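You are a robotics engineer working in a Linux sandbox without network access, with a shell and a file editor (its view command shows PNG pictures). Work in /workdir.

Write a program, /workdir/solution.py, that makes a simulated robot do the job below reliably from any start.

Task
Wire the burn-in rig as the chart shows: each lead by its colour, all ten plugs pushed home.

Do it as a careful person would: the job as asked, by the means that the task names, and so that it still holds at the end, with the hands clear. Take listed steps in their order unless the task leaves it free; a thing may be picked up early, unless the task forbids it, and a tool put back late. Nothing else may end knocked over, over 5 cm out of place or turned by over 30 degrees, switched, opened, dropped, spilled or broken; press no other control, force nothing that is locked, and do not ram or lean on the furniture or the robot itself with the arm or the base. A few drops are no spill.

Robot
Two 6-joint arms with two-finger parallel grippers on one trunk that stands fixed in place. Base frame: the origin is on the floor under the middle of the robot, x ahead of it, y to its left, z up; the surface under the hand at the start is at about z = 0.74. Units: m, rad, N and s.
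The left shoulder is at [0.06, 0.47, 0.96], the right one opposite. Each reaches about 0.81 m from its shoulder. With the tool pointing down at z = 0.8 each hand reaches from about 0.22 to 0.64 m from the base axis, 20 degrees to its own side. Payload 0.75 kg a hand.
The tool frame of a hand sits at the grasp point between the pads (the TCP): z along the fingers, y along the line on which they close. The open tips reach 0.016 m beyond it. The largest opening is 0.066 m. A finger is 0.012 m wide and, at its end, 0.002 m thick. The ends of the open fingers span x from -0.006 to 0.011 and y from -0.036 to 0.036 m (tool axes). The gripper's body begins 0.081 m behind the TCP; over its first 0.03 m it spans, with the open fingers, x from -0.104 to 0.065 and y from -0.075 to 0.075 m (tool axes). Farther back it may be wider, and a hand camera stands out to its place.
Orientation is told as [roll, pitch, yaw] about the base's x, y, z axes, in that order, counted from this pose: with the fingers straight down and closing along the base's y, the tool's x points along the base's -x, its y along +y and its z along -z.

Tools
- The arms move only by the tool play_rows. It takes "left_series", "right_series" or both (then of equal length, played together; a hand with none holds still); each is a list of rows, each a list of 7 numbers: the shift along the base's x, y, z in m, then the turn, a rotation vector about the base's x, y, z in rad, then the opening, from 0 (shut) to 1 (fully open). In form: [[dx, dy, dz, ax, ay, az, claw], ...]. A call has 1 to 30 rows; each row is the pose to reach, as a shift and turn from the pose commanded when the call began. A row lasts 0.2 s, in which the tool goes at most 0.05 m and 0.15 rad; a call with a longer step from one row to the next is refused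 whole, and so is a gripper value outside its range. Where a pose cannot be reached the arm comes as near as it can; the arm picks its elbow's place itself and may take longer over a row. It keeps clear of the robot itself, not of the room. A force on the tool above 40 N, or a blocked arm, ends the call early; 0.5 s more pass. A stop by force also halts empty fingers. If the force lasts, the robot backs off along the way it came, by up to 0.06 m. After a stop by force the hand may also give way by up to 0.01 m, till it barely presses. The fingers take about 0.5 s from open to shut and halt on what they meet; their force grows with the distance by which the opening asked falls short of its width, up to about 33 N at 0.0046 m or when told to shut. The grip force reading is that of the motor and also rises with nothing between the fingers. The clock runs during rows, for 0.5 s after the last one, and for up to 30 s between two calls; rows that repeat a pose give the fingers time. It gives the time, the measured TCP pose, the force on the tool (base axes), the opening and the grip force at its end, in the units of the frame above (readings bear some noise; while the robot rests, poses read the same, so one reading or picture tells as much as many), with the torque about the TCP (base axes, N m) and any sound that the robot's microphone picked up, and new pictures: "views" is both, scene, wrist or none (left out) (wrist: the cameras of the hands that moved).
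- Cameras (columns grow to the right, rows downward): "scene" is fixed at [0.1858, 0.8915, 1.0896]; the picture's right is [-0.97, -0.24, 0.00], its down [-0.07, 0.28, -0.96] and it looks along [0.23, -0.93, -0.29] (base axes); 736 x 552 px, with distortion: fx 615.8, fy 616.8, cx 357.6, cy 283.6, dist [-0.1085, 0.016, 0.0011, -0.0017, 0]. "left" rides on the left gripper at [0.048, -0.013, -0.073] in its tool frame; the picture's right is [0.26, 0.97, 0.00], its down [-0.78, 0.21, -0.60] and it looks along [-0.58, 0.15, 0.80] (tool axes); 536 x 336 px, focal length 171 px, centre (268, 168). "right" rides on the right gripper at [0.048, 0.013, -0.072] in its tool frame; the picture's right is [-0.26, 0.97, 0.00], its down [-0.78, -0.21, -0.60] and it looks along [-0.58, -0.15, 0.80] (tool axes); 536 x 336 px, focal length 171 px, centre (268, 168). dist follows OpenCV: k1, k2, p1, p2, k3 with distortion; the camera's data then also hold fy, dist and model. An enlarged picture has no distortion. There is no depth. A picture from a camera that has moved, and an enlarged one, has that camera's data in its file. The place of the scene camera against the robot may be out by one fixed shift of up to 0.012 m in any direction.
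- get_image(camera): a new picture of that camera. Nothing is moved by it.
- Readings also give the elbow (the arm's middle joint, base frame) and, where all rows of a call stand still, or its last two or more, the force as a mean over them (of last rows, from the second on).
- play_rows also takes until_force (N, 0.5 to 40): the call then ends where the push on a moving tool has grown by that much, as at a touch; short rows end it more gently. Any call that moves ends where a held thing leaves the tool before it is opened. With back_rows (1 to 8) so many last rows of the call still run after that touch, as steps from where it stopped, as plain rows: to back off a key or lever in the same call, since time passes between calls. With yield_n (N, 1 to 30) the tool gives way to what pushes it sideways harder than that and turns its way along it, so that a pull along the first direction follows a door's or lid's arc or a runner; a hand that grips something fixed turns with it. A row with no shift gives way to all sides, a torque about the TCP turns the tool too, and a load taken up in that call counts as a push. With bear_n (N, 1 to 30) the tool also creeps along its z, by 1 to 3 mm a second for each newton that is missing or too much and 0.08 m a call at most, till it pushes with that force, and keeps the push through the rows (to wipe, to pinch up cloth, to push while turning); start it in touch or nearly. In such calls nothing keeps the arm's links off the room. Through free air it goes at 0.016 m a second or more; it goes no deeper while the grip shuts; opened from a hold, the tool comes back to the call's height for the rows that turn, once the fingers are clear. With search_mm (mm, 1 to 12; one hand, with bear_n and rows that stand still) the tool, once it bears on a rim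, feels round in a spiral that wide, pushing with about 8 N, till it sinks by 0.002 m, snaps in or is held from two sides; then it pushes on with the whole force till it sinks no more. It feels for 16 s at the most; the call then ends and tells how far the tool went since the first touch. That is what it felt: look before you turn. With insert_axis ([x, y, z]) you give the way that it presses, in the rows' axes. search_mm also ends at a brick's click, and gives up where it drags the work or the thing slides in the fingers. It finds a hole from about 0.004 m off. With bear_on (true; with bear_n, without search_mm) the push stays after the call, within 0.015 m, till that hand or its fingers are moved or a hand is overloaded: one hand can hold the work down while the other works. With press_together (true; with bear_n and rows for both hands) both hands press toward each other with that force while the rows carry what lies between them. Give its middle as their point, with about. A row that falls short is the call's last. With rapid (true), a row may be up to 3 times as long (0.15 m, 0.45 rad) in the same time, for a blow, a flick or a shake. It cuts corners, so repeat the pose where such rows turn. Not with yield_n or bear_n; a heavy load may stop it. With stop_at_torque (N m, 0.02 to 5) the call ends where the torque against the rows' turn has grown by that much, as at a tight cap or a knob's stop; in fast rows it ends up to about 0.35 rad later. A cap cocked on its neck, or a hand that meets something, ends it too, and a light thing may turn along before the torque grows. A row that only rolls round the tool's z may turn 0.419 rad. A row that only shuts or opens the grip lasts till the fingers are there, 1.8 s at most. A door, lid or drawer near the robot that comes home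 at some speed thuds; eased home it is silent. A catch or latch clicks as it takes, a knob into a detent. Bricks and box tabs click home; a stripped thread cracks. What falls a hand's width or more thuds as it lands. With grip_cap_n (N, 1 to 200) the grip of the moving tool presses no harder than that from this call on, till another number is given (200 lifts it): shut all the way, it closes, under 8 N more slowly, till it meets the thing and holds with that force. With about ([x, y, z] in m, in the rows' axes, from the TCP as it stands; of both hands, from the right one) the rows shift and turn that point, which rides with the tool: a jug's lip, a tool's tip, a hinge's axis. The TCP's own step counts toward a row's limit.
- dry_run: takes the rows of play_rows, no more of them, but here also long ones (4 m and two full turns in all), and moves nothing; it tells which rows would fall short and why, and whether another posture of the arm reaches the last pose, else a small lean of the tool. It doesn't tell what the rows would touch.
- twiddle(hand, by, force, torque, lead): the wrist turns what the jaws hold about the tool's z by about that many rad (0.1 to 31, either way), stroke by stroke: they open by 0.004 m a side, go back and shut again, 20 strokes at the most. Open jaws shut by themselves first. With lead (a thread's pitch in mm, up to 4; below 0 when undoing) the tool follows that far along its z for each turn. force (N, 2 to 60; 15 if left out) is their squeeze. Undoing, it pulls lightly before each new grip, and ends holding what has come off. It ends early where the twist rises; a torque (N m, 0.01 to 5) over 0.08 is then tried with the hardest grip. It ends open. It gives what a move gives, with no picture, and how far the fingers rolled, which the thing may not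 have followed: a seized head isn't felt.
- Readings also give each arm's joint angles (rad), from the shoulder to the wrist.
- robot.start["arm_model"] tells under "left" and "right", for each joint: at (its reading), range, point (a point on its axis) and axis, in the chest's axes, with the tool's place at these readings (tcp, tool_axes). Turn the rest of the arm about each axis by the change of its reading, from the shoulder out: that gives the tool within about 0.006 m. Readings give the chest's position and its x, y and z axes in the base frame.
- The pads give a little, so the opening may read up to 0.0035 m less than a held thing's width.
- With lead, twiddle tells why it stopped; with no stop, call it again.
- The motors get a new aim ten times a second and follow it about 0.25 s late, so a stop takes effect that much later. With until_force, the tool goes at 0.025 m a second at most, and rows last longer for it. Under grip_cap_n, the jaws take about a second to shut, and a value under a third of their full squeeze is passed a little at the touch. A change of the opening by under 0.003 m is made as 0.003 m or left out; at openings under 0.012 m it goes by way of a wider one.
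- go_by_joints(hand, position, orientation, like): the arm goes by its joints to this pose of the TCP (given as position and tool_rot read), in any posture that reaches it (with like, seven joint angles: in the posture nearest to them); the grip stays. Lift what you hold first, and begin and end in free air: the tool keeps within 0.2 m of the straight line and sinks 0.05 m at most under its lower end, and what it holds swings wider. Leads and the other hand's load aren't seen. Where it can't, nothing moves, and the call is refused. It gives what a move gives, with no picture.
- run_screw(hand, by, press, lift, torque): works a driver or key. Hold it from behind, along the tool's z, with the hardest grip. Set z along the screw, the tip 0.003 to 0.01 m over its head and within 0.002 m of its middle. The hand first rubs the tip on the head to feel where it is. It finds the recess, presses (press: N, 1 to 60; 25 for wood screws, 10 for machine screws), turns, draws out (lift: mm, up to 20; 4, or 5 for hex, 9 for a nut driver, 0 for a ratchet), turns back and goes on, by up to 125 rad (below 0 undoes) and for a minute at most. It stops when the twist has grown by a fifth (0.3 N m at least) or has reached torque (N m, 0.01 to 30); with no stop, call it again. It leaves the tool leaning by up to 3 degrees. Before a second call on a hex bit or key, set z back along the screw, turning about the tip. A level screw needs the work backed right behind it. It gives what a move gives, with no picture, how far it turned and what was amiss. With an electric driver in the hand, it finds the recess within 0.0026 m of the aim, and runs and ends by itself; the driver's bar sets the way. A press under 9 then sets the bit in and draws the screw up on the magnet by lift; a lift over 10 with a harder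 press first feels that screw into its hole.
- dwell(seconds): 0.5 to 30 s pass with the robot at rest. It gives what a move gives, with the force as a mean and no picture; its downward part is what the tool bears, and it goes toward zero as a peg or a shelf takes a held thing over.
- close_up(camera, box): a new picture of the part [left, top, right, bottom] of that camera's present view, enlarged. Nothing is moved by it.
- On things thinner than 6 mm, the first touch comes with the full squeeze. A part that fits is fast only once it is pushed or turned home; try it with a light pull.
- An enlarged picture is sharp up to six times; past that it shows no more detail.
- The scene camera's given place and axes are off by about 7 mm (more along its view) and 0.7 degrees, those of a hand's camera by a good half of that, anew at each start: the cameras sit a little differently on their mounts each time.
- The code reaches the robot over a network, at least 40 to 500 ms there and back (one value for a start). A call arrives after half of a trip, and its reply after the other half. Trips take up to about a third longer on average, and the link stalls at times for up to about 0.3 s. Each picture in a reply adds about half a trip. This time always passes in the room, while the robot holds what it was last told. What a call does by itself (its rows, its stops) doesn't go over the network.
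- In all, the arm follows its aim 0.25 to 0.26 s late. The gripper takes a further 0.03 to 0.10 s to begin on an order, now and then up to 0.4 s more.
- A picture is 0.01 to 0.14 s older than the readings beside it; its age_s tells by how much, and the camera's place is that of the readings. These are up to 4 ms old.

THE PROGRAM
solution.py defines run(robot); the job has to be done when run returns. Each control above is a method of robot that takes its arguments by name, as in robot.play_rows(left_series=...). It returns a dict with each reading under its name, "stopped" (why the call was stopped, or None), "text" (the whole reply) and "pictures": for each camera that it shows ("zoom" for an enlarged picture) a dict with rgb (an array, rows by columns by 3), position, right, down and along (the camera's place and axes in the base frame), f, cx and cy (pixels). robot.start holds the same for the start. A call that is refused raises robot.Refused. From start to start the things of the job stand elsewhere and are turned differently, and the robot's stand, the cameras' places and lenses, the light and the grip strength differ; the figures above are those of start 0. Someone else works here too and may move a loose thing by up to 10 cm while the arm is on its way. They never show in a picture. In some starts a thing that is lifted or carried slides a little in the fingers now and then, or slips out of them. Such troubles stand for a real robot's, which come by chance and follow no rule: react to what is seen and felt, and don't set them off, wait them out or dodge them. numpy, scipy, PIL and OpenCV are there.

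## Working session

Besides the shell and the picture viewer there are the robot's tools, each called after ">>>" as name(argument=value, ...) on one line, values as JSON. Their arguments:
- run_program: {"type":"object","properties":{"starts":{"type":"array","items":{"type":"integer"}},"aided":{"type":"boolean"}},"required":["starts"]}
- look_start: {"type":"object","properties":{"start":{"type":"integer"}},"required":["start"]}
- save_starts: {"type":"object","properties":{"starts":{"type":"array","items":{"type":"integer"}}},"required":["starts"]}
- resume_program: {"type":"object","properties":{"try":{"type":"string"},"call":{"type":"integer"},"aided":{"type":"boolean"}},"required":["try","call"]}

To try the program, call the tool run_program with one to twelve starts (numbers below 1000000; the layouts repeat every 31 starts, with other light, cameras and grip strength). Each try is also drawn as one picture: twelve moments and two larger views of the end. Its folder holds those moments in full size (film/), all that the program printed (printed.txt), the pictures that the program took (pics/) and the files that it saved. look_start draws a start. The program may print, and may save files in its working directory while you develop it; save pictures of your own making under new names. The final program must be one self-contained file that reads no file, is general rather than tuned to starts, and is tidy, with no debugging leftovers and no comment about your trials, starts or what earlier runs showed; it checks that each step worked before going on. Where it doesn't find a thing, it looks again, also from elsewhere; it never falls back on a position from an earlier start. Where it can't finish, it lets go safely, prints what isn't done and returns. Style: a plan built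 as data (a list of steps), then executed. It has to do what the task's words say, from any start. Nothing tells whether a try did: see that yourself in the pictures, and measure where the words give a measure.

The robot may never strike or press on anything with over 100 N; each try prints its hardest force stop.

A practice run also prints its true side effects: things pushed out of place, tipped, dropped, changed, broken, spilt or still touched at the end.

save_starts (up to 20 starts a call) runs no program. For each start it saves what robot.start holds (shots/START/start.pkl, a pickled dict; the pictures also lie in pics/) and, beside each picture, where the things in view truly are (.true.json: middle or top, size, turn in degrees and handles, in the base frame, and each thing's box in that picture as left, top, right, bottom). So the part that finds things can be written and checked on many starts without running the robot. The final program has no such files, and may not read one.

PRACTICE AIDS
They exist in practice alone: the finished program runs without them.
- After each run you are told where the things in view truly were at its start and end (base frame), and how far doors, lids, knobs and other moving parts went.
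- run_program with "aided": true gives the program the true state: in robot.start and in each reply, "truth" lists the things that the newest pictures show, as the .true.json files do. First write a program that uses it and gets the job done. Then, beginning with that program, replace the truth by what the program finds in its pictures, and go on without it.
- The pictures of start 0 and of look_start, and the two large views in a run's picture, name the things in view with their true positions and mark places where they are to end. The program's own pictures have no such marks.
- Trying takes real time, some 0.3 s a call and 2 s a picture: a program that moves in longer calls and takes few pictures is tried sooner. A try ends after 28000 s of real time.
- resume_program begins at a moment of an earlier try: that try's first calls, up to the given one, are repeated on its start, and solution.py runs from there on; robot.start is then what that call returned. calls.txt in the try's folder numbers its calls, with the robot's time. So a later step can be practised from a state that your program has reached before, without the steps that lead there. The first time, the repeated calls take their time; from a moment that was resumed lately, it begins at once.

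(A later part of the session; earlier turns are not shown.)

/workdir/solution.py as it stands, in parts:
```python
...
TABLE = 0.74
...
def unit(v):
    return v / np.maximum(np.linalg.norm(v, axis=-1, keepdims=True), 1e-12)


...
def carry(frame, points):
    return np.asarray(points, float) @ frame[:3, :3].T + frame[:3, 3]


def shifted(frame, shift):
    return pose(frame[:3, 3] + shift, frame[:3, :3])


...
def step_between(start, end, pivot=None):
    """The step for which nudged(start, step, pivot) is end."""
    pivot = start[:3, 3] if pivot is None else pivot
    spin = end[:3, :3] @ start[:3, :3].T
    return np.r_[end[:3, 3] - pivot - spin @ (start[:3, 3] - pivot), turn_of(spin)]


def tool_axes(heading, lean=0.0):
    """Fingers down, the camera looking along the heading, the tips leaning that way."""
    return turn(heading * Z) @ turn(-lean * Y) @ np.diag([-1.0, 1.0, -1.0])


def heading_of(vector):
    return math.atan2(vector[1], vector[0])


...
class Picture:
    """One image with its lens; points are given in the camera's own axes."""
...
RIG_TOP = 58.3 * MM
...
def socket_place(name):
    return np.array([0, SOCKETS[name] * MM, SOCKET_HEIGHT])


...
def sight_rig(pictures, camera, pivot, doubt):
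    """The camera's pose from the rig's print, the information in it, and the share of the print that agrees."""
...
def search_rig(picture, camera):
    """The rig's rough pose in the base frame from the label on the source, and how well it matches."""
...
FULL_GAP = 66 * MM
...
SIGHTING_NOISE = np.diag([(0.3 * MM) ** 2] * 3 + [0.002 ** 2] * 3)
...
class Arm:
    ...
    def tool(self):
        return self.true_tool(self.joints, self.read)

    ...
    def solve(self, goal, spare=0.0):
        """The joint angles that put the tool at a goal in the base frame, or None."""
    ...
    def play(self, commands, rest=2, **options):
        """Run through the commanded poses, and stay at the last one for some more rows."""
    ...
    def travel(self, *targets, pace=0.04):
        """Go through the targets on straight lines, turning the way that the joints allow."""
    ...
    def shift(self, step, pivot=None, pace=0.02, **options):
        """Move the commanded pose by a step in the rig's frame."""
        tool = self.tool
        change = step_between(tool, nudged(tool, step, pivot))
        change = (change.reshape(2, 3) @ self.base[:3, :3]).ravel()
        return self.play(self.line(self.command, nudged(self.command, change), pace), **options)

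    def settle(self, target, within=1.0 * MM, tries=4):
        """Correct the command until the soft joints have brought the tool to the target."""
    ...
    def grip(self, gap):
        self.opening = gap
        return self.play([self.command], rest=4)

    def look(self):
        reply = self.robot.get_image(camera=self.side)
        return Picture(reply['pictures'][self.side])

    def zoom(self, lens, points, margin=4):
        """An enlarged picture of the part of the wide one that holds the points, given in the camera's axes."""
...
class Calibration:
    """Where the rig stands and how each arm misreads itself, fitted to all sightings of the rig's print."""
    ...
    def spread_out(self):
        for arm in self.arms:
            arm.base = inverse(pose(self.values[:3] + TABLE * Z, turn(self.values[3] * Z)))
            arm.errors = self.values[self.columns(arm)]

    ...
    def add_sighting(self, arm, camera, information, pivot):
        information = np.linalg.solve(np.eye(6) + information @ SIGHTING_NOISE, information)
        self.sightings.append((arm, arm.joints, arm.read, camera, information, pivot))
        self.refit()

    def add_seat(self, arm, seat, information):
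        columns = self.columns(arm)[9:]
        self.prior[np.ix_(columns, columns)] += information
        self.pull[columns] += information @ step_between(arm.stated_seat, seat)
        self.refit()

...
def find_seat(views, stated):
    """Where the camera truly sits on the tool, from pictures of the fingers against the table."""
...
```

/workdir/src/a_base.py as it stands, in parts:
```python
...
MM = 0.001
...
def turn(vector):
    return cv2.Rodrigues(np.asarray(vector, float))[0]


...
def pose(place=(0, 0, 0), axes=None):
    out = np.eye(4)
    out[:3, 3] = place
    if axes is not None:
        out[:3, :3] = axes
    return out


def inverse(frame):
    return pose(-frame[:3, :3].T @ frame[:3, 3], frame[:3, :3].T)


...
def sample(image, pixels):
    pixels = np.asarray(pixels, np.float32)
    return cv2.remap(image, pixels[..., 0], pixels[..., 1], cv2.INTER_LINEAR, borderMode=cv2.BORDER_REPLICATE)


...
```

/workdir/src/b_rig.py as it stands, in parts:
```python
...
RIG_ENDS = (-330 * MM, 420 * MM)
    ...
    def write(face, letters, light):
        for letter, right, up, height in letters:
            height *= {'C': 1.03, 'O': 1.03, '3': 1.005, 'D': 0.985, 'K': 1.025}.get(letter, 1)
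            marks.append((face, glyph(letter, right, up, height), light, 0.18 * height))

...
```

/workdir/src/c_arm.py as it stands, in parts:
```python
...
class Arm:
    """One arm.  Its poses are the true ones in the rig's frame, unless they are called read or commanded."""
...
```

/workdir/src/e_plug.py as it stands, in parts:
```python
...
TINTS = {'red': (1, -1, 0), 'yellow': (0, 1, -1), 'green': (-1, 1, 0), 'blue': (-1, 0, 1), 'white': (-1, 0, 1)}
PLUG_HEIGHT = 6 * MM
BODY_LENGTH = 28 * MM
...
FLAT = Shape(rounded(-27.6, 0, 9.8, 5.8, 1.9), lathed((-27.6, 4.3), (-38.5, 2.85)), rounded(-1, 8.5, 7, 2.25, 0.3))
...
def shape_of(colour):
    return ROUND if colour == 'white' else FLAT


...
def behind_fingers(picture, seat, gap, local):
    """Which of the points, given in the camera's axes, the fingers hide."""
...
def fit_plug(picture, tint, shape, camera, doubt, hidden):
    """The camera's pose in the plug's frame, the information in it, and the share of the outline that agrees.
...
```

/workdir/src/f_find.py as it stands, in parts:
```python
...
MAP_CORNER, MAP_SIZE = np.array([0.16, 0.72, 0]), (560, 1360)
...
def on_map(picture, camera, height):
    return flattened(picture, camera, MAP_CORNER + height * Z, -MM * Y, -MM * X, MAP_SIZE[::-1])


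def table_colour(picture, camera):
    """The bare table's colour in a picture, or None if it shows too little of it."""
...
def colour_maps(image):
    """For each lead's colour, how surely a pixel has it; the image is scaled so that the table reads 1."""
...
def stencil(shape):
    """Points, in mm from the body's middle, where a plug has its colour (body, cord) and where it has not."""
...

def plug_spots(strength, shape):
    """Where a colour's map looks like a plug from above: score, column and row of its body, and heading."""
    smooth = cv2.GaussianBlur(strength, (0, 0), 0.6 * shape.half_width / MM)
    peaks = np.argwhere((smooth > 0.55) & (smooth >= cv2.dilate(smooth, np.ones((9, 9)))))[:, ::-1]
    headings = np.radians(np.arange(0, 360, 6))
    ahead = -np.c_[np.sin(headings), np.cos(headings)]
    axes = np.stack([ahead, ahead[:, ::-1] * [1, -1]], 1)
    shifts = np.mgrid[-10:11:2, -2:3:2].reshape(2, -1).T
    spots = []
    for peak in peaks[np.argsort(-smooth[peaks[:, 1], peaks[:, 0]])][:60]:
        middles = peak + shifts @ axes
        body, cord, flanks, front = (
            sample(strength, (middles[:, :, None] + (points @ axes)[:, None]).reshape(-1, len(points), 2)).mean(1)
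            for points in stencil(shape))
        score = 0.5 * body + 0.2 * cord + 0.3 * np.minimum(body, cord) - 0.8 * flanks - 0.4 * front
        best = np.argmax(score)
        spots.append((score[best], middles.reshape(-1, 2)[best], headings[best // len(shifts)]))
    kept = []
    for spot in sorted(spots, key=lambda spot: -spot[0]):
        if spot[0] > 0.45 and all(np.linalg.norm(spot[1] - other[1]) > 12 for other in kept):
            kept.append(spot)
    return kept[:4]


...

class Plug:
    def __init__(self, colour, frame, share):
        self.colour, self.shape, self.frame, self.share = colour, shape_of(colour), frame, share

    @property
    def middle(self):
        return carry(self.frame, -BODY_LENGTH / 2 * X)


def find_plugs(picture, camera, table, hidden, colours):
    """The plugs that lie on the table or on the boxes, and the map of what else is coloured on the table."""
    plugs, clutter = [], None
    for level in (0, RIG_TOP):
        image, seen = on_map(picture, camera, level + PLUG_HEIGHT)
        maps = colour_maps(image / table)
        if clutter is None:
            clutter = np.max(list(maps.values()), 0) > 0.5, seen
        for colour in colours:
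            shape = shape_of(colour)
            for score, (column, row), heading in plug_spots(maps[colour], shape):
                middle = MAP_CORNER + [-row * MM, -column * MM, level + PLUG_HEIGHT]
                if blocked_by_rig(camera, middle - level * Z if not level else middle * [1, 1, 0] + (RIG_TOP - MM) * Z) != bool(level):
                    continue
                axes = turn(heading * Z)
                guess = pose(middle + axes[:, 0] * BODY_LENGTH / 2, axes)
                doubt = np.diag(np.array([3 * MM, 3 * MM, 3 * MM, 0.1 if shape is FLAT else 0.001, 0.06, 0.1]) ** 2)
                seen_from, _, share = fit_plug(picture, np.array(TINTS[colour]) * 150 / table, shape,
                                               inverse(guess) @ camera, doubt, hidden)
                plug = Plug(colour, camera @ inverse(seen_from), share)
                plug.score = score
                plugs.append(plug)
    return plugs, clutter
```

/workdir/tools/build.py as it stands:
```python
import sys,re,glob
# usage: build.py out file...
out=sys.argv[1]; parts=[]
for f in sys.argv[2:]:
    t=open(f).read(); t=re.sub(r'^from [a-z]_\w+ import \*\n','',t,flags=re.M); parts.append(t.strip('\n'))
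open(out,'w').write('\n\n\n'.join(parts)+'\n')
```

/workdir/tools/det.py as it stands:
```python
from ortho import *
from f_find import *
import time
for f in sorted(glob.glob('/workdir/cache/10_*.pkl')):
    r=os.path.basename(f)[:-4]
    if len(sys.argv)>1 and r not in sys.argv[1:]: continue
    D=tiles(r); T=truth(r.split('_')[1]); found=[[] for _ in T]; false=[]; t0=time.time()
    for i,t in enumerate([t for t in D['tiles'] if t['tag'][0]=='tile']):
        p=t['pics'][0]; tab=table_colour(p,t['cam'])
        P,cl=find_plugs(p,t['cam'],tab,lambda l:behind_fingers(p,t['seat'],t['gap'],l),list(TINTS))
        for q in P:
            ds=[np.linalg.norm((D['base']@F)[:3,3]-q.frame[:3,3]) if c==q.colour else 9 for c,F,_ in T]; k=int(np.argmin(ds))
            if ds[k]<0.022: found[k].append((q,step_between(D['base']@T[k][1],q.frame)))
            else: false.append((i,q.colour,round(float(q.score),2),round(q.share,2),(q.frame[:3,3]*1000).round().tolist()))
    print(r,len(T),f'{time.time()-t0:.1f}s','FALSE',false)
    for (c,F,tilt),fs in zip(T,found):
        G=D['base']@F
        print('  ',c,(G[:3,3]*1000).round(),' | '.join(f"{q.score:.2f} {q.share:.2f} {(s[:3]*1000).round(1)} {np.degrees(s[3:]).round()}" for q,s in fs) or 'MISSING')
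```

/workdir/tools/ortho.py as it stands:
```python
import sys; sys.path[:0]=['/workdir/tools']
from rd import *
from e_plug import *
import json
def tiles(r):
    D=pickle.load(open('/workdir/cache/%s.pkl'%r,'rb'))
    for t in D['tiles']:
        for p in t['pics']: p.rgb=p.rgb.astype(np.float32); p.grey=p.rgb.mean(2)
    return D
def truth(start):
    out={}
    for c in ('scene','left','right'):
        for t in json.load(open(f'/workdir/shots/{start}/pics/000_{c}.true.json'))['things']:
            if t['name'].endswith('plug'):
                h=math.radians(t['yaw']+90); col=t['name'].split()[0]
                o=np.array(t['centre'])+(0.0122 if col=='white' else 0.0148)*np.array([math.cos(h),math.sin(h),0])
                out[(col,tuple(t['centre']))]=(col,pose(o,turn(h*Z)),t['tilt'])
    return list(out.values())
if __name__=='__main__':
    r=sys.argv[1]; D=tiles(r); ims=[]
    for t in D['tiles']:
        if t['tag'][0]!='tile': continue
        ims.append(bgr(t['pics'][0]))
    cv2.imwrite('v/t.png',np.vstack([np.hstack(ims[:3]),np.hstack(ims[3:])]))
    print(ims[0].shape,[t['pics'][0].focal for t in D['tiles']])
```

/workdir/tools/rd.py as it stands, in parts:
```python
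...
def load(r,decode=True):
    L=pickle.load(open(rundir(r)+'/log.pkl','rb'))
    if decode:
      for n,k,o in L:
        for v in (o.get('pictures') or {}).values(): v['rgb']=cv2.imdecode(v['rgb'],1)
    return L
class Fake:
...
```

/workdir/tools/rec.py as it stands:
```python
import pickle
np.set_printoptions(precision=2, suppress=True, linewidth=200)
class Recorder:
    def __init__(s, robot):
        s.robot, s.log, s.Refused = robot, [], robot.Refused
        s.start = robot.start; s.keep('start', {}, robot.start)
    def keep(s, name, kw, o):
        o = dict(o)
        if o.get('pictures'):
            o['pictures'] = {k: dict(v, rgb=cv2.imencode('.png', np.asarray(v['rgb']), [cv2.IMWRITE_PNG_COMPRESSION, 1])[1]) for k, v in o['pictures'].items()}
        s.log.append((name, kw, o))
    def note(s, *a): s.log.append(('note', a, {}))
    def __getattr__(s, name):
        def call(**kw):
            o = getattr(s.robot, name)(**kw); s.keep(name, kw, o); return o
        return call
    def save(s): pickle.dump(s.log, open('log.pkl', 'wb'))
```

View /workdir/v/t.png

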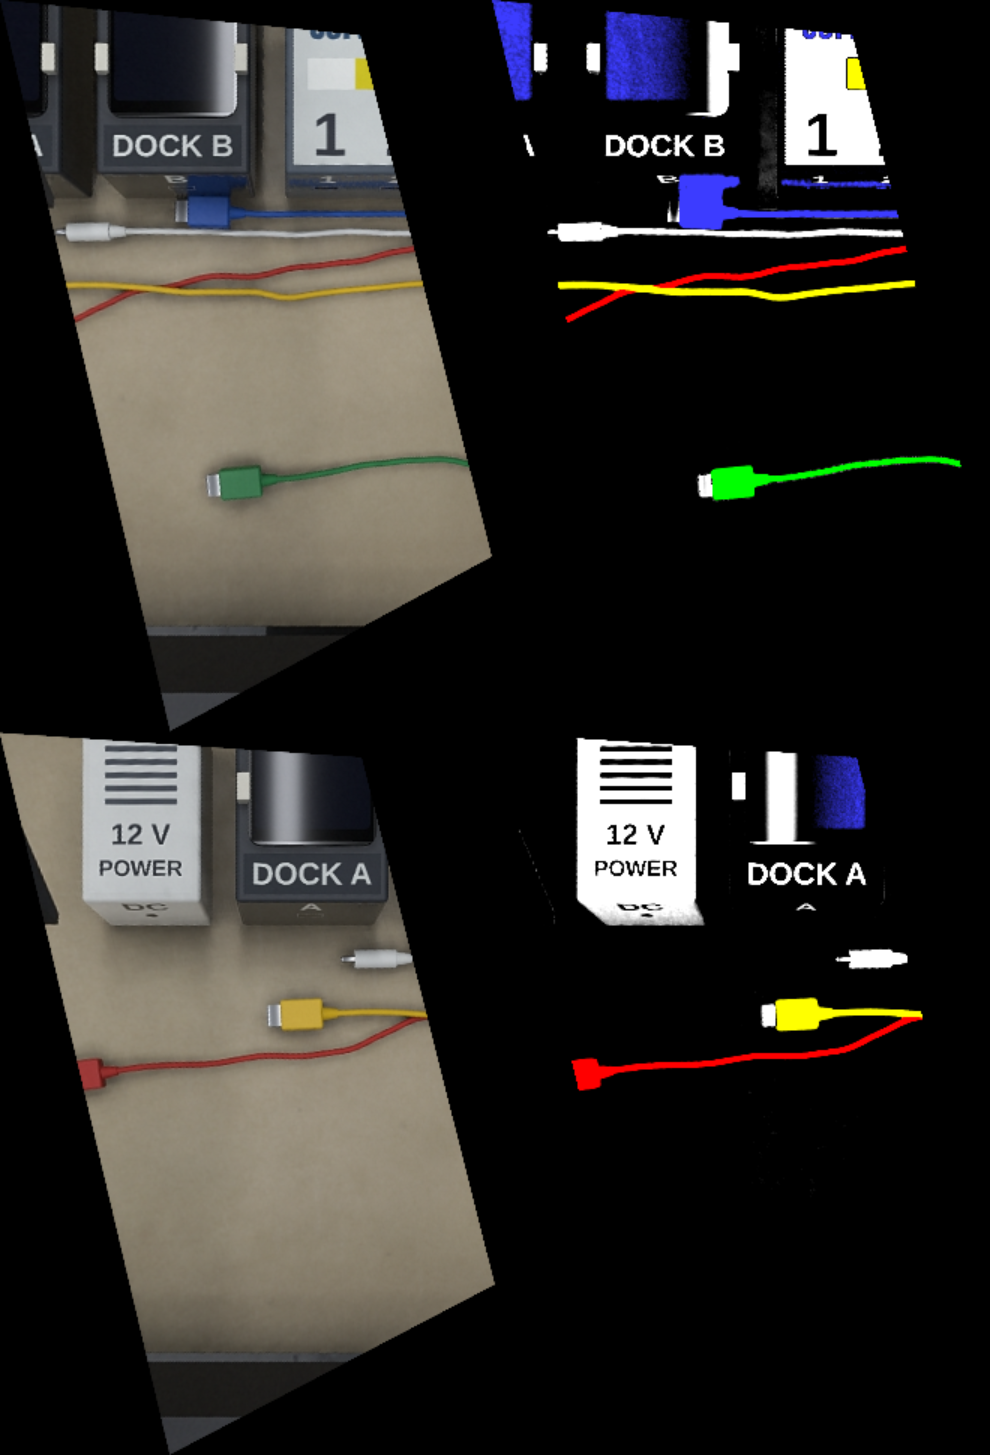

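```bash
cd /workdir && python - <<'EOF'
import re
s=open('src/f_find.py').read()
a=s.index('def plug_spots'); b=s.index('class Plug:')
s=s[:a]+'''def plug_spots(strength, seen, shape):
    """Where a colour's map looks like a plug from above: score, column and row of its body, and heading."""
    smooth = cv2.GaussianBlur(strength, (0, 0), 0.6 * shape.half_width / MM)
    peaks = np.argwhere((smooth > 0.55) & (smooth >= cv2.dilate(smooth, np.ones((9, 9)))))[:, ::-1]
    headings = np.radians(np.arange(0, 360, 6))
    ahead = -np.c_[np.sin(headings), np.cos(headings)]
    axes = np.stack([ahead, ahead[:, ::-1] * [1, -1]], 1)
    shifts = np.mgrid[-10:11:2, -2:3:2].reshape(2, -1).T
    spots = []
    for peak in peaks[np.argsort(-smooth[peaks[:, 1], peaks[:, 0]])][:40]:
        middles = peak + shifts @ axes
        body, cord, flanks, front = (
            sample(strength, (middles[:, :, None] + (points @ axes)[:, None]).reshape(-1, len(points), 2)).mean(1)
            for points in stencil(shape))
        score = 0.5 * body + 0.2 * cord + 0.3 * np.minimum(body, cord) - 0.8 * flanks - 0.4 * front
        best = np.argmax(score)
        middle, way = middles.reshape(-1, 2)[best], best // len(shifts)
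        if score[best] > 0.6 and sample(seen.astype(np.uint8), [middle + np.outer([-30, 30], ahead[way])]).all():
            spots.append((score[best], middle, headings[way]))
    kept = []
    for spot in sorted(spots, key=lambda spot: -spot[0]):
        if all(np.linalg.norm(spot[1] - other[1]) > 15 for other in kept):
            kept.append(spot)
    return kept[:4]


def over_rig(points, margin=0.0):
    return (points[..., 0] > -margin) & (abs(points[..., 1] - np.mean(RIG_ENDS)) < np.ptp(RIG_ENDS) / 2 + margin)


def map_points(height):
    rows, columns = np.indices(MAP_SIZE, np.float32) * np.float32(MM)
    return np.stack([MAP_CORNER[0] - rows, MAP_CORNER[1] - columns, np.full(MAP_SIZE, height)], -1)


UNDER_RIG = over_rig(map_points(0), -1 * MM)
WHITE_TOPS = (abs(map_points(0)[..., 1]) < 0.115) | (map_points(0)[..., 1] > 0.34)


'''+s[b:]
a=s.index('def find_plugs')
s=s[:a]+'''def fit_lying_plug(picture, camera, table, hidden, colour, guess, slack):
    """The plug that lies about at the guessed frame; the slack is how far off its height and tilt may be."""
    shape = shape_of(colour)
    doubt = np.diag(np.r_[3 * MM, 3 * MM, slack * MM, 0.03 * slack if shape is FLAT else 0.001, 0.02 * slack, 0.1] ** 2)
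    seen_from, _, share = fit_plug(picture, np.array(TINTS[colour]) * 150 / table, shape, inverse(guess) @ camera,
                                   doubt, hidden)
    return Plug(colour, camera @ inverse(seen_from), share)


def find_plugs(picture, camera, table, hidden, colours, level=0.0):
    """The plugs that lie on the table, or at the level of the boxes' tops on these."""
    image, seen = on_map(picture, camera, level + PLUG_HEIGHT)
    maps, plugs = colour_maps(image / table), []
    for colour in colours:
        for score, (column, row), heading in plug_spots(maps[colour] * (UNDER_RIG if level else ~UNDER_RIG), seen,
                                                        shape_of(colour)):
            axes = turn(heading * Z)
            middle = MAP_CORNER + [-row * MM, -column * MM, level + PLUG_HEIGHT]
            plug = fit_lying_plug(picture, camera, table, hidden, colour,
                                  pose(middle + axes[:, 0] * BODY_LENGTH / 2, axes), 0.5)
            plug.score = score
            if plug.share + score > 1.55:
                plugs.append(plug)
    return plugs
'''
open('src/f_find.py','w').write(s)
EOF
cd tools && sed -i 's/P,cl=find_plugs/P=find_plugs/' det.py && python det.py | awk '/FALSE/||/MISSING/{print} !/FALSE/&&NR<25{print}'; python -c "
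from rd import *
from c_arm import *
L=load('10:1',False)
import pickle
s=pickle.load(open('/workdir/shots/1/start.pkl','rb'))
for side in('left','right'):
  a=Arm(Fake(s),side); print(a.limits.T,a.zero)
print([o['text'] for n,k,o in L if n=='play_rows'][3])
print([k for k in [o for n,k,o in L if n=='play_rows'][3]])
"
```

```text
10_1 10 0.8s FALSE []
   red [-194.  363.    8.] 1.00 0.84 [ 0.1 -1.3 -1.8] [ 0.  1. -0.]
   red [-207. -206.    8.] 1.00 0.80 [-5.6  3.9 -2.1] [ 0.  2. -1.]
   yellow [-40. 231.   8.] 1.00 0.99 [-0.5 -2.8 -1.9] [-0. -0. -2.]
   yellow [  -3. -260.    8.] 1.00 0.99 [-7.4 -0.5 -1.9] [-0. -1. -1.]
   green [-235.  163.    8.] 1.00 0.73 [-2.5 -0.5 -1.9] [ 0.  1. -0.]
   green [-132. -391.    8.] 1.00 0.77 [-7.7  6.9 -1.8] [-0.  2. -0.]
   blue [-110.  304.    8.] 1.00 0.99 [ 0.1 -1.  -1.8] [ 0. -0. -0.]
   blue [ -86. -248.    8.] 1.00 0.94 [-7.   0.7 -2.1] [ 0. -0. -1.]
   white [-31. 404.   8.] 1.00 0.98 [ 0.9 -0.1 -1.5] [-0.  0. -1.]
   white [-136. -323.    8.] 1.00 1.00 [-8.  -0.6 -1.4] [ 0. -0. -1.]
10_15 10 0.7s FALSE []
   red [-127.  392.    6.] 1.00 0.97 [ 0.4  0.  -0.4] [0. 1. 1.]
   red [-175. -180.    6.] 1.00 0.97 [ 6.7  3.  -0.8] [ 1.  1. -0.]
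   yellow [-52. 360.   6.] 1.00 0.99 [ 0.6  0.8 -0.4] [ 0. -0.  1.]
   yellow [ -74. -126.    8.] 1.00 0.98 [ 6.1  2.  -1.5] [0. 2. 1.]
   green [-220.  253.    6.] 1.00 0.59 [ 2.2 -0.4 -0.5] [0. 1. 1.]
   green [-224. -319.    6.] 1.00 0.76 [ 7.9  3.8 -0.5] [-0.  1.  0.]
   blue [-19. 268.   6.] 0.69 0.97 [2.2 2.6 0.3] [ 0.  0. -1.]
   blue [-116. -290.    6.] 1.00 0.94 [ 7.1  3.2 -0.4] [-0. -0.  1.]
   white [-114.  320.    6.] 1.00 0.97 [ 0.8  3.5 -0.1] [-0. -0.  1.]
   white [ -15. -411.    6.] 1.00 1.00 [8.6 3.3 0.2] [0. 0. 1.]
10_2 10 0.7s FALSE []
   red [-120.  399.    6.] 1.00 0.86 [-2.2 -3.8 -0.1] [-0. -0. -0.]
10_20 10 0.7s FALSE [(1, 'white', 1.0, 0.58, [19.0, 423.0, 6.0])]
10_21 10 0.7s FALSE []
10_27 10 0.7s FALSE []
   white [-20. 250.   6.] MISSING
10_3 10 0.7s FALSE []
10_4 10 0.8s FALSE []
10_5 10 0.8s FALSE []
10_7 10 0.7s FALSE []
   white [  67. -230.   67.] MISSING
10_8 10 0.8s FALSE []
10_9 10 0.7s FALSE []
[[-3.05 -1.82  0.03 -3.05 -1.83 -3.05]
 [ 3.05  1.22  3.11  3.05  2.2   3.05]] [0.77 0.39 1.33 0.   1.45 0.77]
[[-3.05 -1.82  0.03 -3.05 -1.83 -3.05]
 [ 3.05  1.22  3.11  3.05  2.2   3.05]] [0.74 0.24 1.42 0.   1.5  0.73]
time: 11.1
left_position: [0.3268, 0.2532, 0.8641]
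left_tool_rot: [0.004, 0.073, 1.302]
left_wrist_force: [-3.4, 1.9, 0.0]
left_mean force: [-2.74, 2.95, -0.21]
left_moment: [-0.07, -0.03, -0.07]
left_finger_gap: 0.0197
left_finger_force: 0.0
left_joint angles: [0.642, 0.147, 0.0, 2.089, 0.089, 0.885, 1.887]
left_elbow: [0.142, 0.4091, 1.2481]
right_position: [0.3016, -0.4492, 1.0045]
right_tool_rot: [0.012, 0.003, -0.002]
right_wrist_force: [3.4, 0.2, 0.8]
right_mean force: [3.39, 0.79, 0.8]
right_moment: [-0.05, -0.07, -0.02]
right_finger_gap: 0.0659
right_finger_force: 0.0
right_joint angles: [0.075, -0.367, 0.0, 2.128, 0.012, 1.382, 0.073]
right_elbow: [0.0082, -0.4739, 1.2611]
left joints allow a turn about the tool's z of: [4.887, -1.047]
chest position: [0.0, 0.0001, 0.9601]
chest axes: [[1.0, 0.0, 0.0], [0.0, 1.0, 0.0], [0.0, 0.0, 1.0]]
['stopped', 'text', 'time', 'left_position', 'left_tool_rot', 'left_wrist_force', 'left_mean force', 'left_moment', 'left_finger_gap', 'left_finger_force', 'left_joint angles', 'left_elbow', 'right_position', 'right_tool_rot', 'right_wrist_force', 'right_mean force', 'right_moment', 'right_finger_gap', 'right_finger_force', 'right_joint angles', 'right_elbow', "left joints allow a turn about the tool's z of", 'chest position', 'chest axes', 'pictures']
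```

```bash
cd /workdir && cat > tools/exp3.py <<'EOF'
TOE, HEEL = np.array([[-0.7, 0, 16], [9.2, 0, 17.4]]) * MM

def aimed(arm, target, distance, heading, lean):
    axes = tool_axes(heading, lean)
    ray = unit(np.array([-0.16, 0, 1.0]))
    return pose(target - axes @ (arm.seat[:3, 3] + distance * ray), axes)

def grip_pose(lean, back=14 * MM, lift=1 * MM):
    axes = tool_axes(0, lean)
    toe, heel = axes @ TOE, axes @ HEEL
    return pose([-back - (toe[0] + heel[0]) / 2, 0, lift - PLUG_HEIGHT - min(toe[2], heel[2])], axes)

def level(frame):
    return pose(frame[:3, 3], turn(heading_of(frame[:3, 0]) * Z))

def run(robot):
    robot = Recorder(robot)
    try: body(robot)
    finally: robot.save()

def body(robot):
    arms = [Arm(robot, s) for s in ('left', 'right')]
    cal = Calibration(arms)
    lens = Picture(robot.start['pictures']['left'])
    def base(arm, p, h, l): return arm.base @ pose(p, tool_axes(h, l))
    def park(arm): arm.travel(base(arm, [0.3, 0.45 * arm.sign, 1.0], 0, 0))
    def sight(arm, pics):
        pivot = arm.tool[:3, 3]
        c, g, share = sight_rig(pics, arm.camera, pivot, cal.doubt(arm, pivot))
        if share > 0.35: cal.add_sighting(arm, c, g, pivot)
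        return share, c
    for arm in arms: park(arm)
    plugs = []
    for arm in arms[:1]:
        s = arm.sign
        arm.travel(base(arm, [0.33, 0.25 * s, 0.86], s * 1.3, -0.1))
        views = []
        for g in (20, 66):
            arm.grip(g * MM); robot.note('fingers', arm.side)
            views.append((arm.look(), arm.gap))
        seat, g, n = find_seat(views, arm.stated_seat)
        cal.add_seat(arm, seat, np.linalg.solve(np.eye(6) + g @ SIGHTING_NOISE * 2, g))
        arm.travel(arm.base @ aimed(arm, np.array([0.52, 0.02 * s, 0.8]), 0.3, 0, 0.5))
        robot.note('lock', arm.side)
        p = arm.look()
        rig, score = search_rig(p, inverse(arm.base) @ arm.camera)
        cam = inverse(rig) @ inverse(arm.base) @ arm.camera
        z = arm.zoom(lens, carry(inverse(cam), [[x, y, z] for x, z in ((0, 0.02), (0.11, 0.058)) for y in (-0.11, 0.11)]))
        if arm is arms[0]:
            cal.values[:4] = [*rig[:2, 3], 0, heading_of(rig[:3, 0])]; cal.spread_out()
        pivot = np.array([.03, 0, RIG_TOP])
        c, g, share = sight_rig([p, z], cam, pivot, np.diag([.004**2] * 2 + [.008**2] + [.035**2] * 2 + [.025**2]))
        cal.add_sighting(arm, c, g, pivot)
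        for y, d, h, l in ((0.03, 0.17, -0.3, 0.6), (0.25, 0.16, 0.1, 0.5), (0.2, 0.2, 0.9, 0.3)):
            t = np.array([0, y * s, 0.045])
            ok = arm.travel(aimed(arm, t, d, h * s, l))
            robot.note('station', arm.side, ok)
            sight(arm, [arm.look()])
        for y in (0.05, 0.18, 0.31, 0.44):
            t = np.array([0.355, y * s, TABLE])
            ok = arm.travel(arm.base @ aimed(arm, t, 0.42, s * 1.57, -0.16))
            robot.note('tile', arm.side, ok)
            z = arm.zoom(lens, carry(inverse(arm.camera) @ arm.base, [t + [k * 0.21, 0, 0] for k in (-1, 1)]))
            sight(arm, [z])
            arm.table = table_colour(z, arm.camera)
            plugs += find_plugs(z, arm.camera, arm.table, lambda l: behind_fingers(z, arm.seat, arm.gap, l), list(TINTS))
    arm = arms[0]
    hide = lambda p: (lambda l: behind_fingers(p, arm.seat, arm.gap, l))
    box = np.mgrid[-0.045:0.015:2j, -0.02:0.02:2j, -0.006:0.006:2j].reshape(3, -1).T
    def say(tag):
        r = arm.reply
        print(tag, r['stopped'], 'F', arm.force, 'gap %.1f' % (arm.gap * 1000), [l for l in r['text'].split('\n') if not l.startswith(('left', 'right', 'chest', 'time'))])
    for colour, name, mode in (('red', 'DOCK A', 'search'), ('white', 'POWER DC', 'search'), ('green', 'DOCK B', 'plain')):
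        plug = max((p for p in plugs if p.colour == colour), key=lambda p: p.frame[1, 3])
        G = grip_pose(0.5)
        arm.opening = FULL_GAP
        arm.travel(shifted(level(plug.frame) @ G, 0.15 * Z), shifted(level(plug.frame) @ G, 0.06 * Z))
        robot.note('hover', arm.side, colour)
        z = arm.zoom(lens, carry(inverse(arm.camera) @ plug.frame, box * 2))
        arm.table = table_colour(z, arm.camera)
        new = [p for p in find_plugs(z, arm.camera, arm.table, hide(z), [colour])]
        print(colour, 'hover', [(p.score, p.share, step_between(plug.frame, p.frame) * 1000) for p in new])
        if new: plug = new[0]
        arm.opening = 2 * plug.shape.half_width + 12 * MM
        T = level(plug.frame) @ G
        arm.travel(shifted(T, 0.015 * Z)); arm.settle(shifted(T, 0.015 * Z))
        arm.shift(np.r_[0, 0, -0.03, 0, 0, 0], pace=0.005, until_force=4, rest=0); say('down')
        print(' at', step_between(T, arm.tool) * 1000)
        arm.grip(0); say('shut')
        held = inverse(arm.tool) @ plug.frame
        held[1, 3] = 0
        arm.travel(shifted(arm.tool, 0.05 * Z))
        S = pose(socket_place(name))
        arm.travel(shifted(S @ inverse(held), [-0.05, 0, 0.02]))
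        def measure(tag, held):
            robot.note(tag, arm.side, colour, held)
            w = arm.look()
            z = arm.zoom(lens, carry(inverse(arm.seat) @ held, box))
            share, cam = sight(arm, [w])
            doubt = np.diag(np.r_[2 * MM, 0.7 * MM, 2 * MM, 0.04 if plug.shape is FLAT else .001, 0.1, 0.04] ** 2)
            c, g, sh = fit_plug(z, np.array(TINTS[colour]) * 150 / arm.table, plug.shape, inverse(held) @ arm.seat, doubt, hide(z))
            new = arm.seat @ inverse(c)
            print(' ', tag, 'rig %.2f' % share, step_between(arm.camera, cam, arm.tool[:3, 3]) * 1000, 'plug %.2f' % sh, step_between(np.eye(4), inverse(held) @ new) * 1000, 'AT', step_between(S, cam @ inverse(c)) * 1000)
            return new
        held = measure('held', held)
        arm.travel(shifted(S @ inverse(held), [-0.03, 0, 0]))
        if colour == 'red':
            robot.note('steps', arm.side)
            for v in (X, Y, Z):
                for k in [1] * 5 + [-1] * 10 + [1] * 5:
                    arm.shift(np.r_[v * k * 2.5 * MM, 0, 0, 0], rest=1)
            robot.note('steps done', arm.side)
        arm.settle(shifted(S @ inverse(held), [-0.022, 0, 0]))
        held = measure('near', held)
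        arm.settle(shifted(S @ inverse(held), [-0.012, 0, 0]), 0.5 * MM, 8)
        held = measure('nearer', held)
        def where(tag): say(tag); print('     ', step_between(S, arm.tool @ held) * 1000, 'cmd', step_between(arm.read, arm.command) * 1000)
        where('before')
        if mode == 'search':
            arm.play([arm.command], rest=2, bear_n=20, search_mm=4, insert_axis=[*map(float, arm.base[0, :3])]); where('search')
            held = measure('searched', held)
            arm.command = arm.read
        for k in range(12):
            ok = arm.shift(np.r_[3 * MM, 0, 0, 0, 0, 0], rest=1); where('push')
            if not ok or arm.force[0] < -28: break
        held = measure('pushed', held)
        arm.command = arm.read; arm.play([arm.command]); where('relax')
        arm.grip(2 * plug.shape.half_width + 10 * MM)
        arm.shift(np.r_[-0.01, 0, 0.05, 0, 0, 0])
        robot.note('after', arm.side, colour)
        arm.look(); arm.zoom(lens, carry(inverse(arm.camera) @ S, box))
    park(arm)
EOF
python tools/build.py solution.py src/[a-f]_*.py tools/rec.py tools/exp3.py && python -c "import ast;ast.parse(open('solution.py').read())"
```

```text
(no output)
```

>>> run_program(starts=[15])

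```text
start 15: the program ran to its end; ended at 327 s after 222 calls; force stops 0; side effects: none; picture: runs/011_start15/film.png
truly, at the start (base frame, m): red lead middle [0.311, 0.057, 0.743]; red plug middle [0.331, 0.328, 0.746], turned -4.0 degrees; red plug middle [0.29, -0.214, 0.746], turned 176.0 degrees; yellow lead middle [0.415, 0.067, 0.744]; yellow plug middle [0.407, 0.297, 0.746], turned -2.0 degrees; yellow plug middle [0.393, -0.16, 0.748], turned 165.0 degrees; green lead middle [0.241, -0.083, 0.743]; green plug middle [0.24, 0.189, 0.746], turned 0.0 degrees; green plug middle [0.241, -0.354, 0.746], turned -180.0 degrees; blue lead middle [0.401, -0.058, 0.743]; blue plug middle [0.442, 0.206, 0.746], turned 5.0 degrees; blue plug middle [0.352, -0.324, 0.746], turned 171.0 degrees; white lead middle [0.397, -0.094, 0.743]; white plug middle [0.347, 0.259, 0.746], turned 7.0 degrees; white plug middle [0.449, -0.447, 0.746], turned -169.0 degrees; wiring chart middle [0.796, -0.174, 0.873], turned -82.0 degrees
truly, at the end (base frame, m): red lead middle [0.313, 0.051, 0.747]; red plug middle [0.443, 0.235, 0.77], turned -90.0 degrees; red plug middle [0.291, -0.212, 0.746], turned 176.0 degrees; yellow lead middle [0.415, 0.067, 0.744]; yellow plug middle [0.407, 0.297, 0.746], turned -2.0 degrees; yellow plug middle [0.393, -0.16, 0.748], turned 165.0 degrees; green lead middle [0.241, -0.083, 0.743]; green plug middle [0.24, 0.189, 0.746], turned 0.0 degrees; green plug middle [0.241, -0.354, 0.746], turned -180.0 degrees; blue lead middle [0.401, -0.058, 0.743]; blue plug middle [0.442, 0.206, 0.746], turned 5.0 degrees; blue plug middle [0.352, -0.324, 0.746], turned 171.0 degrees; white lead middle [0.385, 0.034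, 0.746]; white plug middle [0.443, 0.335, 0.769], turned -89.0 degrees
1 [  2.62   0.31   0.81 -37.34  63.35  32.67] AT [-51.97  -1.87  16.68 -25.16  88.69  39.83]
  near rig 0.46 [-0.18 -0.01 -0.03 -0.27 -0.45  0.42] plug 0.18 [  2.85  -0.45   2.51  30.68  83.85 -18.16] AT [-19.12  -0.46   1.73  31.87  82.5  -16.2 ]
  nearer rig 0.50 [-0.3  -0.1  -0.24  0.69  0.18  1.45] plug 0.14 [ -0.7   -0.4   -0.95  25.34 -31.96 -17.6 ] AT [-13.9    0.35  -2.6   31.48 -31.08 -18.4 ]
before None F [-1.1   2.34  0.21] gap 0.0 []
      [-13.59   0.4   -2.36  30.78 -31.29 -19.83] cmd [  3.07  -4.57   5.87 -16.51 -32.04  -8.92]
push None F [-2.7  3.4  1.7] gap 0.0 []
      [-12.47  -1.67  -0.98  28.15 -33.95 -19.67] cmd [  5.07  -2.61   4.57 -13.82 -29.35  -9.02]
push None F [-2.9  4.6  1.6] gap 0.0 []
      [-10.78  -3.84   0.78  22.99 -35.91 -25.35] cmd [  6.47  -0.74   2.87  -9.03 -27.9   -3.18]
push None F [-3.2  4.   1.4] gap 0.0 []
      [ -7.55  -3.97   0.33  21.99 -35.62 -24.18] cmd [  6.17  -0.67   3.27  -8.24 -28.    -4.54]
push None F [-3.3  4.2  2.4] gap 0.0 []
      [ -3.4   -4.5    0.05  22.42 -35.87 -25.74] cmd [  5.07  -0.21   3.57  -9.03 -27.9   -3.18]
push None F [-3.9  4.4  2.3] gap 0.0 []
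      [ -0.98  -5.92   1.27  21.38 -35.83 -26.56] cmd [  5.67   1.06   2.37  -8.27 -27.99  -2.54]
push None F [-3.8  2.8  2. ] gap 0.0 []
      [  1.95  -4.1    0.22  23.   -33.84 -23.47] cmd [  5.67  -0.67   3.37 -10.01 -29.8   -5.82]
push None F [-3.8  3.8  0.9] gap 0.0 []
      [  5.03  -5.02   0.58  21.8  -36.05 -26.12] cmd [  5.67   0.09   3.07  -9.03 -27.9   -3.18]
push None F [-4.1  4.1  2.1] gap 0.0 []
      [  8.24  -4.96   0.97  20.91 -35.98 -24.81] cmd [  5.47   0.06   2.67  -8.24 -28.    -4.54]
push None F [-4.4  4.2  1.6] gap 0.0 []
      [ 10.64  -5.42   0.9   20.59 -36.19 -26.98] cmd [  6.07   0.32   2.77  -8.27 -27.99  -2.54]
push None F [-8.7  8.   5.3] gap 0.0 []
      [ 10.75  -5.56   0.71  23.15 -32.33 -26.4 ] cmd [  8.87   0.49   2.87 -11.06 -31.68  -3.45]
push None F [-14.2  10.8   8.8] gap 0.0 []
      [ 10.81  -5.58   0.56  25.69 -29.7  -26.68] cmd [ 11.77   0.56   2.97 -13.75 -34.37  -3.36]
push None F [-16.9  12.7  10.2] gap 0.0 []
      [ 10.76  -5.6    0.45  28.97 -25.84 -26.61] cmd [ 14.67   0.52   2.97 -17.35 -37.95  -3.88]
  pushed rig 0.54 [-0.24  0.12  0.19 -0.01 -1.24  1.48] plug 0.01 [-0.    0.02  0.06 -0.   -0.66  0.22] AT [ 10.54  -5.41   0.7   28.86 -27.71 -24.87]
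relax None F [-17.11  12.27  10.48] gap 0.0 []
      [ 10.85  -5.65   0.48  27.37 -26.33 -23.57] cmd [-0.1   0.1   0.    1.56 -0.19 -2.76]
```

```bash
cd /workdir && cut -c1-260 runs/011_start15/printed.txt | head -90
```

```text
red hover [(np.float32(1.0), 0.9861111111111112, array([-0.  ,  0.92,  0.66, -3.89, -0.48, -0.17]))]
down stopped in row 7 (left hand): the force on the tool changed by as much as was asked; the commanded pose now lies on the row's line, as far along as the tool got F [ 0.1 -1.2  2.9] gap 32.1 ["stopped in row 7 (left hand): the force on the tool changed by a
 at [-0.05 -0.22 -1.91  2.82  0.19 -3.22]
shut None F [-1.45  0.07  1.8 ] gap 18.9 []
  held rig 0.30 [ 0.19 -0.01 -0.3  -0.9  -0.24  0.62] plug 0.96 [-0.73 -0.15  0.16 -0.42  2.21  2.09] AT [-51.34   1.25  15.49   2.73  26.41   6.23]
  near rig 0.43 [-0.1  -0.21 -0.22  0.76  0.05 -0.01] plug 0.97 [ -0.19  -0.18   0.61   0.23 -74.17  -5.84] AT [-22.92  -0.37   0.63   4.06 -74.86  -7.1 ]
  nearer rig 0.48 [ 0.07  0.11 -0.22  0.75 -0.67 -0.75] plug 0.98 [ -0.14   0.02   0.38  -1.08 -18.23   0.73] AT [-10.12   0.02   0.99  -1.66 -24.34   0.07]
before None F [0.73 0.18 3.25] gap 18.9 []
      [-10.19  -0.09   1.21  -2.4  -23.68   0.83] cmd [ -5.64  -2.66  -2.07   2.43 -15.38  -8.44]
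search stopped in row 3 (left hand): it sank and bears again, or is held from two sides; the commanded pose is now the measured one F [-11.16   4.67   5.96] gap 18.9 ['the left tool went since the first touch: [0.0073, 0.0003, 0.0008]', 'heard: snap', 'stopped
      [ -2.33  -0.11   1.28  21.9   18.86 -17.48] cmd [0. 0. 0. 0. 0. 0.]
  searched rig 0.51 [ 0.12 -0.1  -0.29 -0.25 -0.88 -0.05] plug 0.98 [  0.01   0.03   0.39  -1.26 -22.26   1.27] AT [ -2.13  -0.22   1.32  20.24  -4.63 -16.5 ]
push None F [-4.1  1.6  3.7] gap 18.9 []
      [ -2.21  -0.06   1.52  17.94  -3.66 -15.45] cmd [ 3.   -0.03  0.1   2.74 -0.37 -0.83]
push None F [-9.3  4.3  4.9] gap 18.9 []
      [ -2.16  -0.19   1.58  17.99  -0.61 -15.68] cmd [ 5.9  -0.07  0.    2.34 -3.34 -0.84]
push None F [-16.4   8.5  12.3] gap 18.9 []
      [ -1.93  -0.19   1.39  20.32   5.36 -10.2 ] cmd [ 8.6  -0.    0.1  -0.26 -9.04 -6.61]
push None F [-19.1  10.1  12.5] gap 18.9 []
      [ -1.68  -0.45   1.43  23.45   9.1  -10.23] cmd [ 11.3    0.26   0.    -3.53 -12.65  -6.77]
push None F [-24.6  11.5  16.9] gap 18.9 []
      [-1.62 -0.59  1.1  25.77 15.97 -7.88] cmd [ 14.1    0.33   0.2   -6.26 -19.35  -9.52]
push None F [-29.6  12.5  21.2] gap 18.9 []
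      [-1.43 -0.78  0.69 29.05 22.66 -8.11] cmd [ 16.8    0.49   0.5   -9.94 -25.93  -9.64]
  pushed rig 0.54 [-0.31  0.2   0.02  0.28 -1.33 -0.26] plug 0.98 [ -0.08   0.17   0.46  -6.9  -28.93   9.43] AT [-1.84 -0.36  1.27 22.51 -7.6   0.76]
relax None F [-29.87  12.74  21.42] gap 18.9 []
      [-1.7  -0.38  1.02 24.09 -6.25  2.67] cmd [ 0.1  -0.2   0.2  -1.85  0.23 -1.73]
white hover [(np.float32(1.0), 0.9495798319327731, array([-0.53,  0.34,  0.28, -2.99, -0.36, -2.53]))]
down stopped in row 7 (left hand): the force on the tool changed by as much as was asked; the commanded pose now lies on the row's line, as far along as the tool got F [-0.5  0.6  1.4] gap 24.1 ["stopped in row 7 (left hand): the force on the tool changed by a
 at [  0.35  -1.76  -2.2  -10.33 -11.34  -1.62]
shut None F [ 1.86 -1.62  0.77] gap 10.5 []
  held rig 0.46 [ 0.07  0.08  0.06 -1.24 -0.95  0.8 ] plug 0.89 [-0.4  -0.19 -0.56  0.   -4.19  2.99] AT [-54.01  -6.12  18.33   0.33  19.8   -4.4 ]
  near rig 0.53 [ 0.08 -0.03 -0.18  0.28  0.03  0.63] plug 0.85 [-0.09 -0.05 -0.01  0.   -0.69 -2.71] AT [-21.02  -0.68  -0.36   0.77  -0.04  -6.42]
  nearer rig 0.53 [ 0.06 -0.   -0.16  0.67 -0.43  0.51] plug 0.86 [  0.23  -0.22   0.62   0.   -44.38 -13.74] AT [-12.28  -0.61  -0.55  -0.73 -39.86 -12.61]
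before None F [ 1.37 -1.13 -1.85] gap 10.7 []
      [-12.34  -0.62  -0.4   -1.42 -39.44 -13.1 ] cmd [  1.97   3.36  -0.39   3.07 -28.86  -1.43]
search stopped in row 3 (left hand): it sank and bears again, or is held from two sides; the commanded pose is now the measured one F [-12.23   2.73   5.54] gap 10.7 ['the left tool went since the first touch: [0.0058, -0.0002, 0.0004]', 'heard: snap', 'stoppe
      [ -1.3   -0.42   0.19  15.13   0.08 -21.35] cmd [0. 0. 0. 0. 0. 0.]
  searched rig 0.47 [-0.04 -0.08 -0.05  0.99 -0.12 -0.18] plug 0.88 [ -0.6    0.18   0.82   0.   -19.58  19.26] AT [ -1.93  -0.32   0.96  16.02 -19.83  -2.47]
push None F [-9.   2.6  6.2] gap 10.7 []
      [ -1.91  -0.32   1.09  14.89 -17.76  -4.48] cmd [ 3.   -0.13 -0.1  -0.25 -1.98  2.  ]
push None F [-15.2   4.   10.1] gap 10.7 []
      [ -1.83  -0.25   1.02  17.19 -13.13  -3.74] cmd [ 5.9  -0.17 -0.1  -2.65 -6.73  1.15]
push None F [-20.6   4.4  15.7] gap 10.7 []
      [-1.7  -0.14  0.32 19.4  -8.27 -1.1 ] cmd [  8.7   -0.3    0.5   -5.05 -11.47  -1.7 ]
push None F [-23.1   5.4  16.1] gap 10.7 []
      [-1.65 -0.16 -0.57 21.63 -2.66 -2.49] cmd [ 11.6   -0.34   1.3   -7.61 -17.2   -0.53]
push None F [-25.5   5.4  18.5] gap 10.7 []
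      [-1.6  -0.3  -1.15 24.77  1.9  -4.42] cmd [ 14.5   -0.27   1.8  -10.96 -21.81   1.22]
push None F [-28.    6.9  19.1] gap 10.7 []
      [-0.07 -0.24 -2.66 27.97  8.44 -4.52] cmd [ 15.9   -0.41   3.2  -14.56 -28.41   1.  ]
push None F [-28.5   7.4  17.3] gap 10.7 []
      [ 2.01 -0.36 -4.68 30.06  9.18 -4.63] cmd [ 16.8   -0.24   5.2  -16.51 -29.16   1.17]
  pushed rig 0.46 [-0.04  0.01  0.26 -0.37 -0.49  0.57] plug 0.65 [ -3.7    0.27   4.92   0.4  -96.4    5.64] AT [ -1.69  -0.23   0.58  29.73 -87.66   0.15]
relax None F [-27.42   6.21  16.95] gap 10.7 []
      [ -1.18  -0.2   -0.12  30.23 -86.06   1.5 ] cmd [-0.5   0.    0.4  -0.13 -0.99 -2.  ]
green hover [(np.float32(1.0), 0.9862068965517241, array([  0.32,   0.8 ,   0.51, -11.29, -35.01, -21.92]))]
down stopped in row 3 (left hand): the force on the tool changed by as much as was asked (hand on the robot's body); the commanded pose now lies on the row's line, as far along as the tool got F [ 1.4 -1.7  0.2] gap 31.7 ["stopped in row 3 (left hand): the for
 at [ 8.32  3.75 12.78 -1.15 -8.49 14.97]
shut None F [ 0.42  0.92 -0.51] gap 0.0 []
  held rig 0.51 [-0.24  0.07  0.04  0.74 -0.04  0.87] plug 0.11 [  2.62   0.31   0.81 -37.34  63.35  32.67] AT [-51.97  -1.87  16.68 -25.16  88.69  39.83]
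  near rig 0.46 [-0.18 -0.01 -0.03 -0.27 -0.45  0.42] plug 0.18 [  2.85  -0.45   2.51  30.68  83.85 -18.16] AT [-19.12  -0.46   1.73  31.87  82.5  -16.2 ]
  nearer rig 0.50 [-0.3  -0.1  -0.24  0.69  0.18  1.45] plug 0.14 [ -0.7   -0.4   -0.95  25.34 -31.96 -17.6 ] AT [-13.9    0.35  -2.6   31.48 -31.08 -18.4 ]
before None F [-1.1   2.34  0.21] gap 0.0 []
      [-13.59   0.4   -2.36  30.78 -31.29 -19.83] cmd [  3.07  -4.57   5.87 -16.51 -32.04  -8.92]
push None F [-2.7  3.4  1.7] gap 0.0 []
      [-12.47  -1.67  -0.98  28.15 -33.95 -19.67] cmd [  5.07  -2.61   4.57 -13.82 -29.35  -9.02]
push None F [-2.9  4.6  1.6] gap 0.0 []
      [-10.78  -3.84   0.78  22.99 -35.91 -25.35] cmd [  6.47  -0.74   2.87  -9.03 -27.9   -3.18]
push None F [-3.2  4.   1.4] gap 0.0 []
      [ -7.55  -3.97   0.33  21.99 -35.62 -24.18] cmd [  6.17  -0.67   3.27  -8.24 -28.    -4.54]
push None F [-3.3  4.2  2.4] gap 0.0 []
      [ -3.4   -4.5    0.05  22.42 -35.87 -25.74] cmd [  5.07  -0.21   3.57  -9.03 -27.9   -3.18]
push None F [-3.9  4.4  2.3] gap 0.0 []
      [ -0.98  -5.92   1.27  21.38 -35.83 -26.56] cmd [  5.67   1.06   2.37  -8.27 -27.99  -2.54]
push None F [-3.8  2.8  2. ] gap 0.0 []
      [  1.95  -4.1    0.22  23.   -33.84 -23.47] cmd [  5.67  -0.67   3.37 -10.01 -29.8   -5.82]
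push None F [-3.8  3.8  0.9] gap 0.0 []
      [  5.03  -5.02   0.58  21.8  -36.05 -26.12] cmd [  5.67   0.09   3.07  -9.03 -27.9   -3.18]
push None F [-4.1  4.1  2.1] gap 0.0 []
      [  8.24  -4.96   0.97  20.91 -35.98 -24.81] cmd [  5.47   0.06   2.67  -8.24 -28.    -4.54]
push None F [-4.4  4.2  1.6] gap 0.0 []
      [ 10.64  -5.42   0.9   20.59 -36.19 -26.98] cmd [  6.07   0.32   2.77  -8.27 -27.99  -2.54]
push None F [-8.7  8.   5.3] gap 0.0 []
      [ 10.75  -5.56   0.71  23.15 -32.33 -26.4 ] cmd [  8.87   0.49   2.87 -11.06 -31.68  -3.45]
push None F [-14.2  10.8   8.8] gap 0.0 []
      [ 10.81  -5.58   0.56  25.69 -29.7  -26.68] cmd [ 11.77   0.56   2.97 -13.75 -34.37  -3.36]
push None F [-16.9  12.7  10.2] gap 0.0 []
      [ 10.76  -5.6    0.45  28.97 -25.84 -26.61] cmd [ 14.67   0.52   2.97 -17.35 -37.95  -3.88]
  pushed rig 0.54 [-0.24  0.12  0.19 -0.01 -1.24  1.48] plug 0.01 [-0.    0.02  0.06 -0.   -0.66  0.22] AT [ 10.54  -5.41   0.7   28.86 -27.71 -24.87]
```

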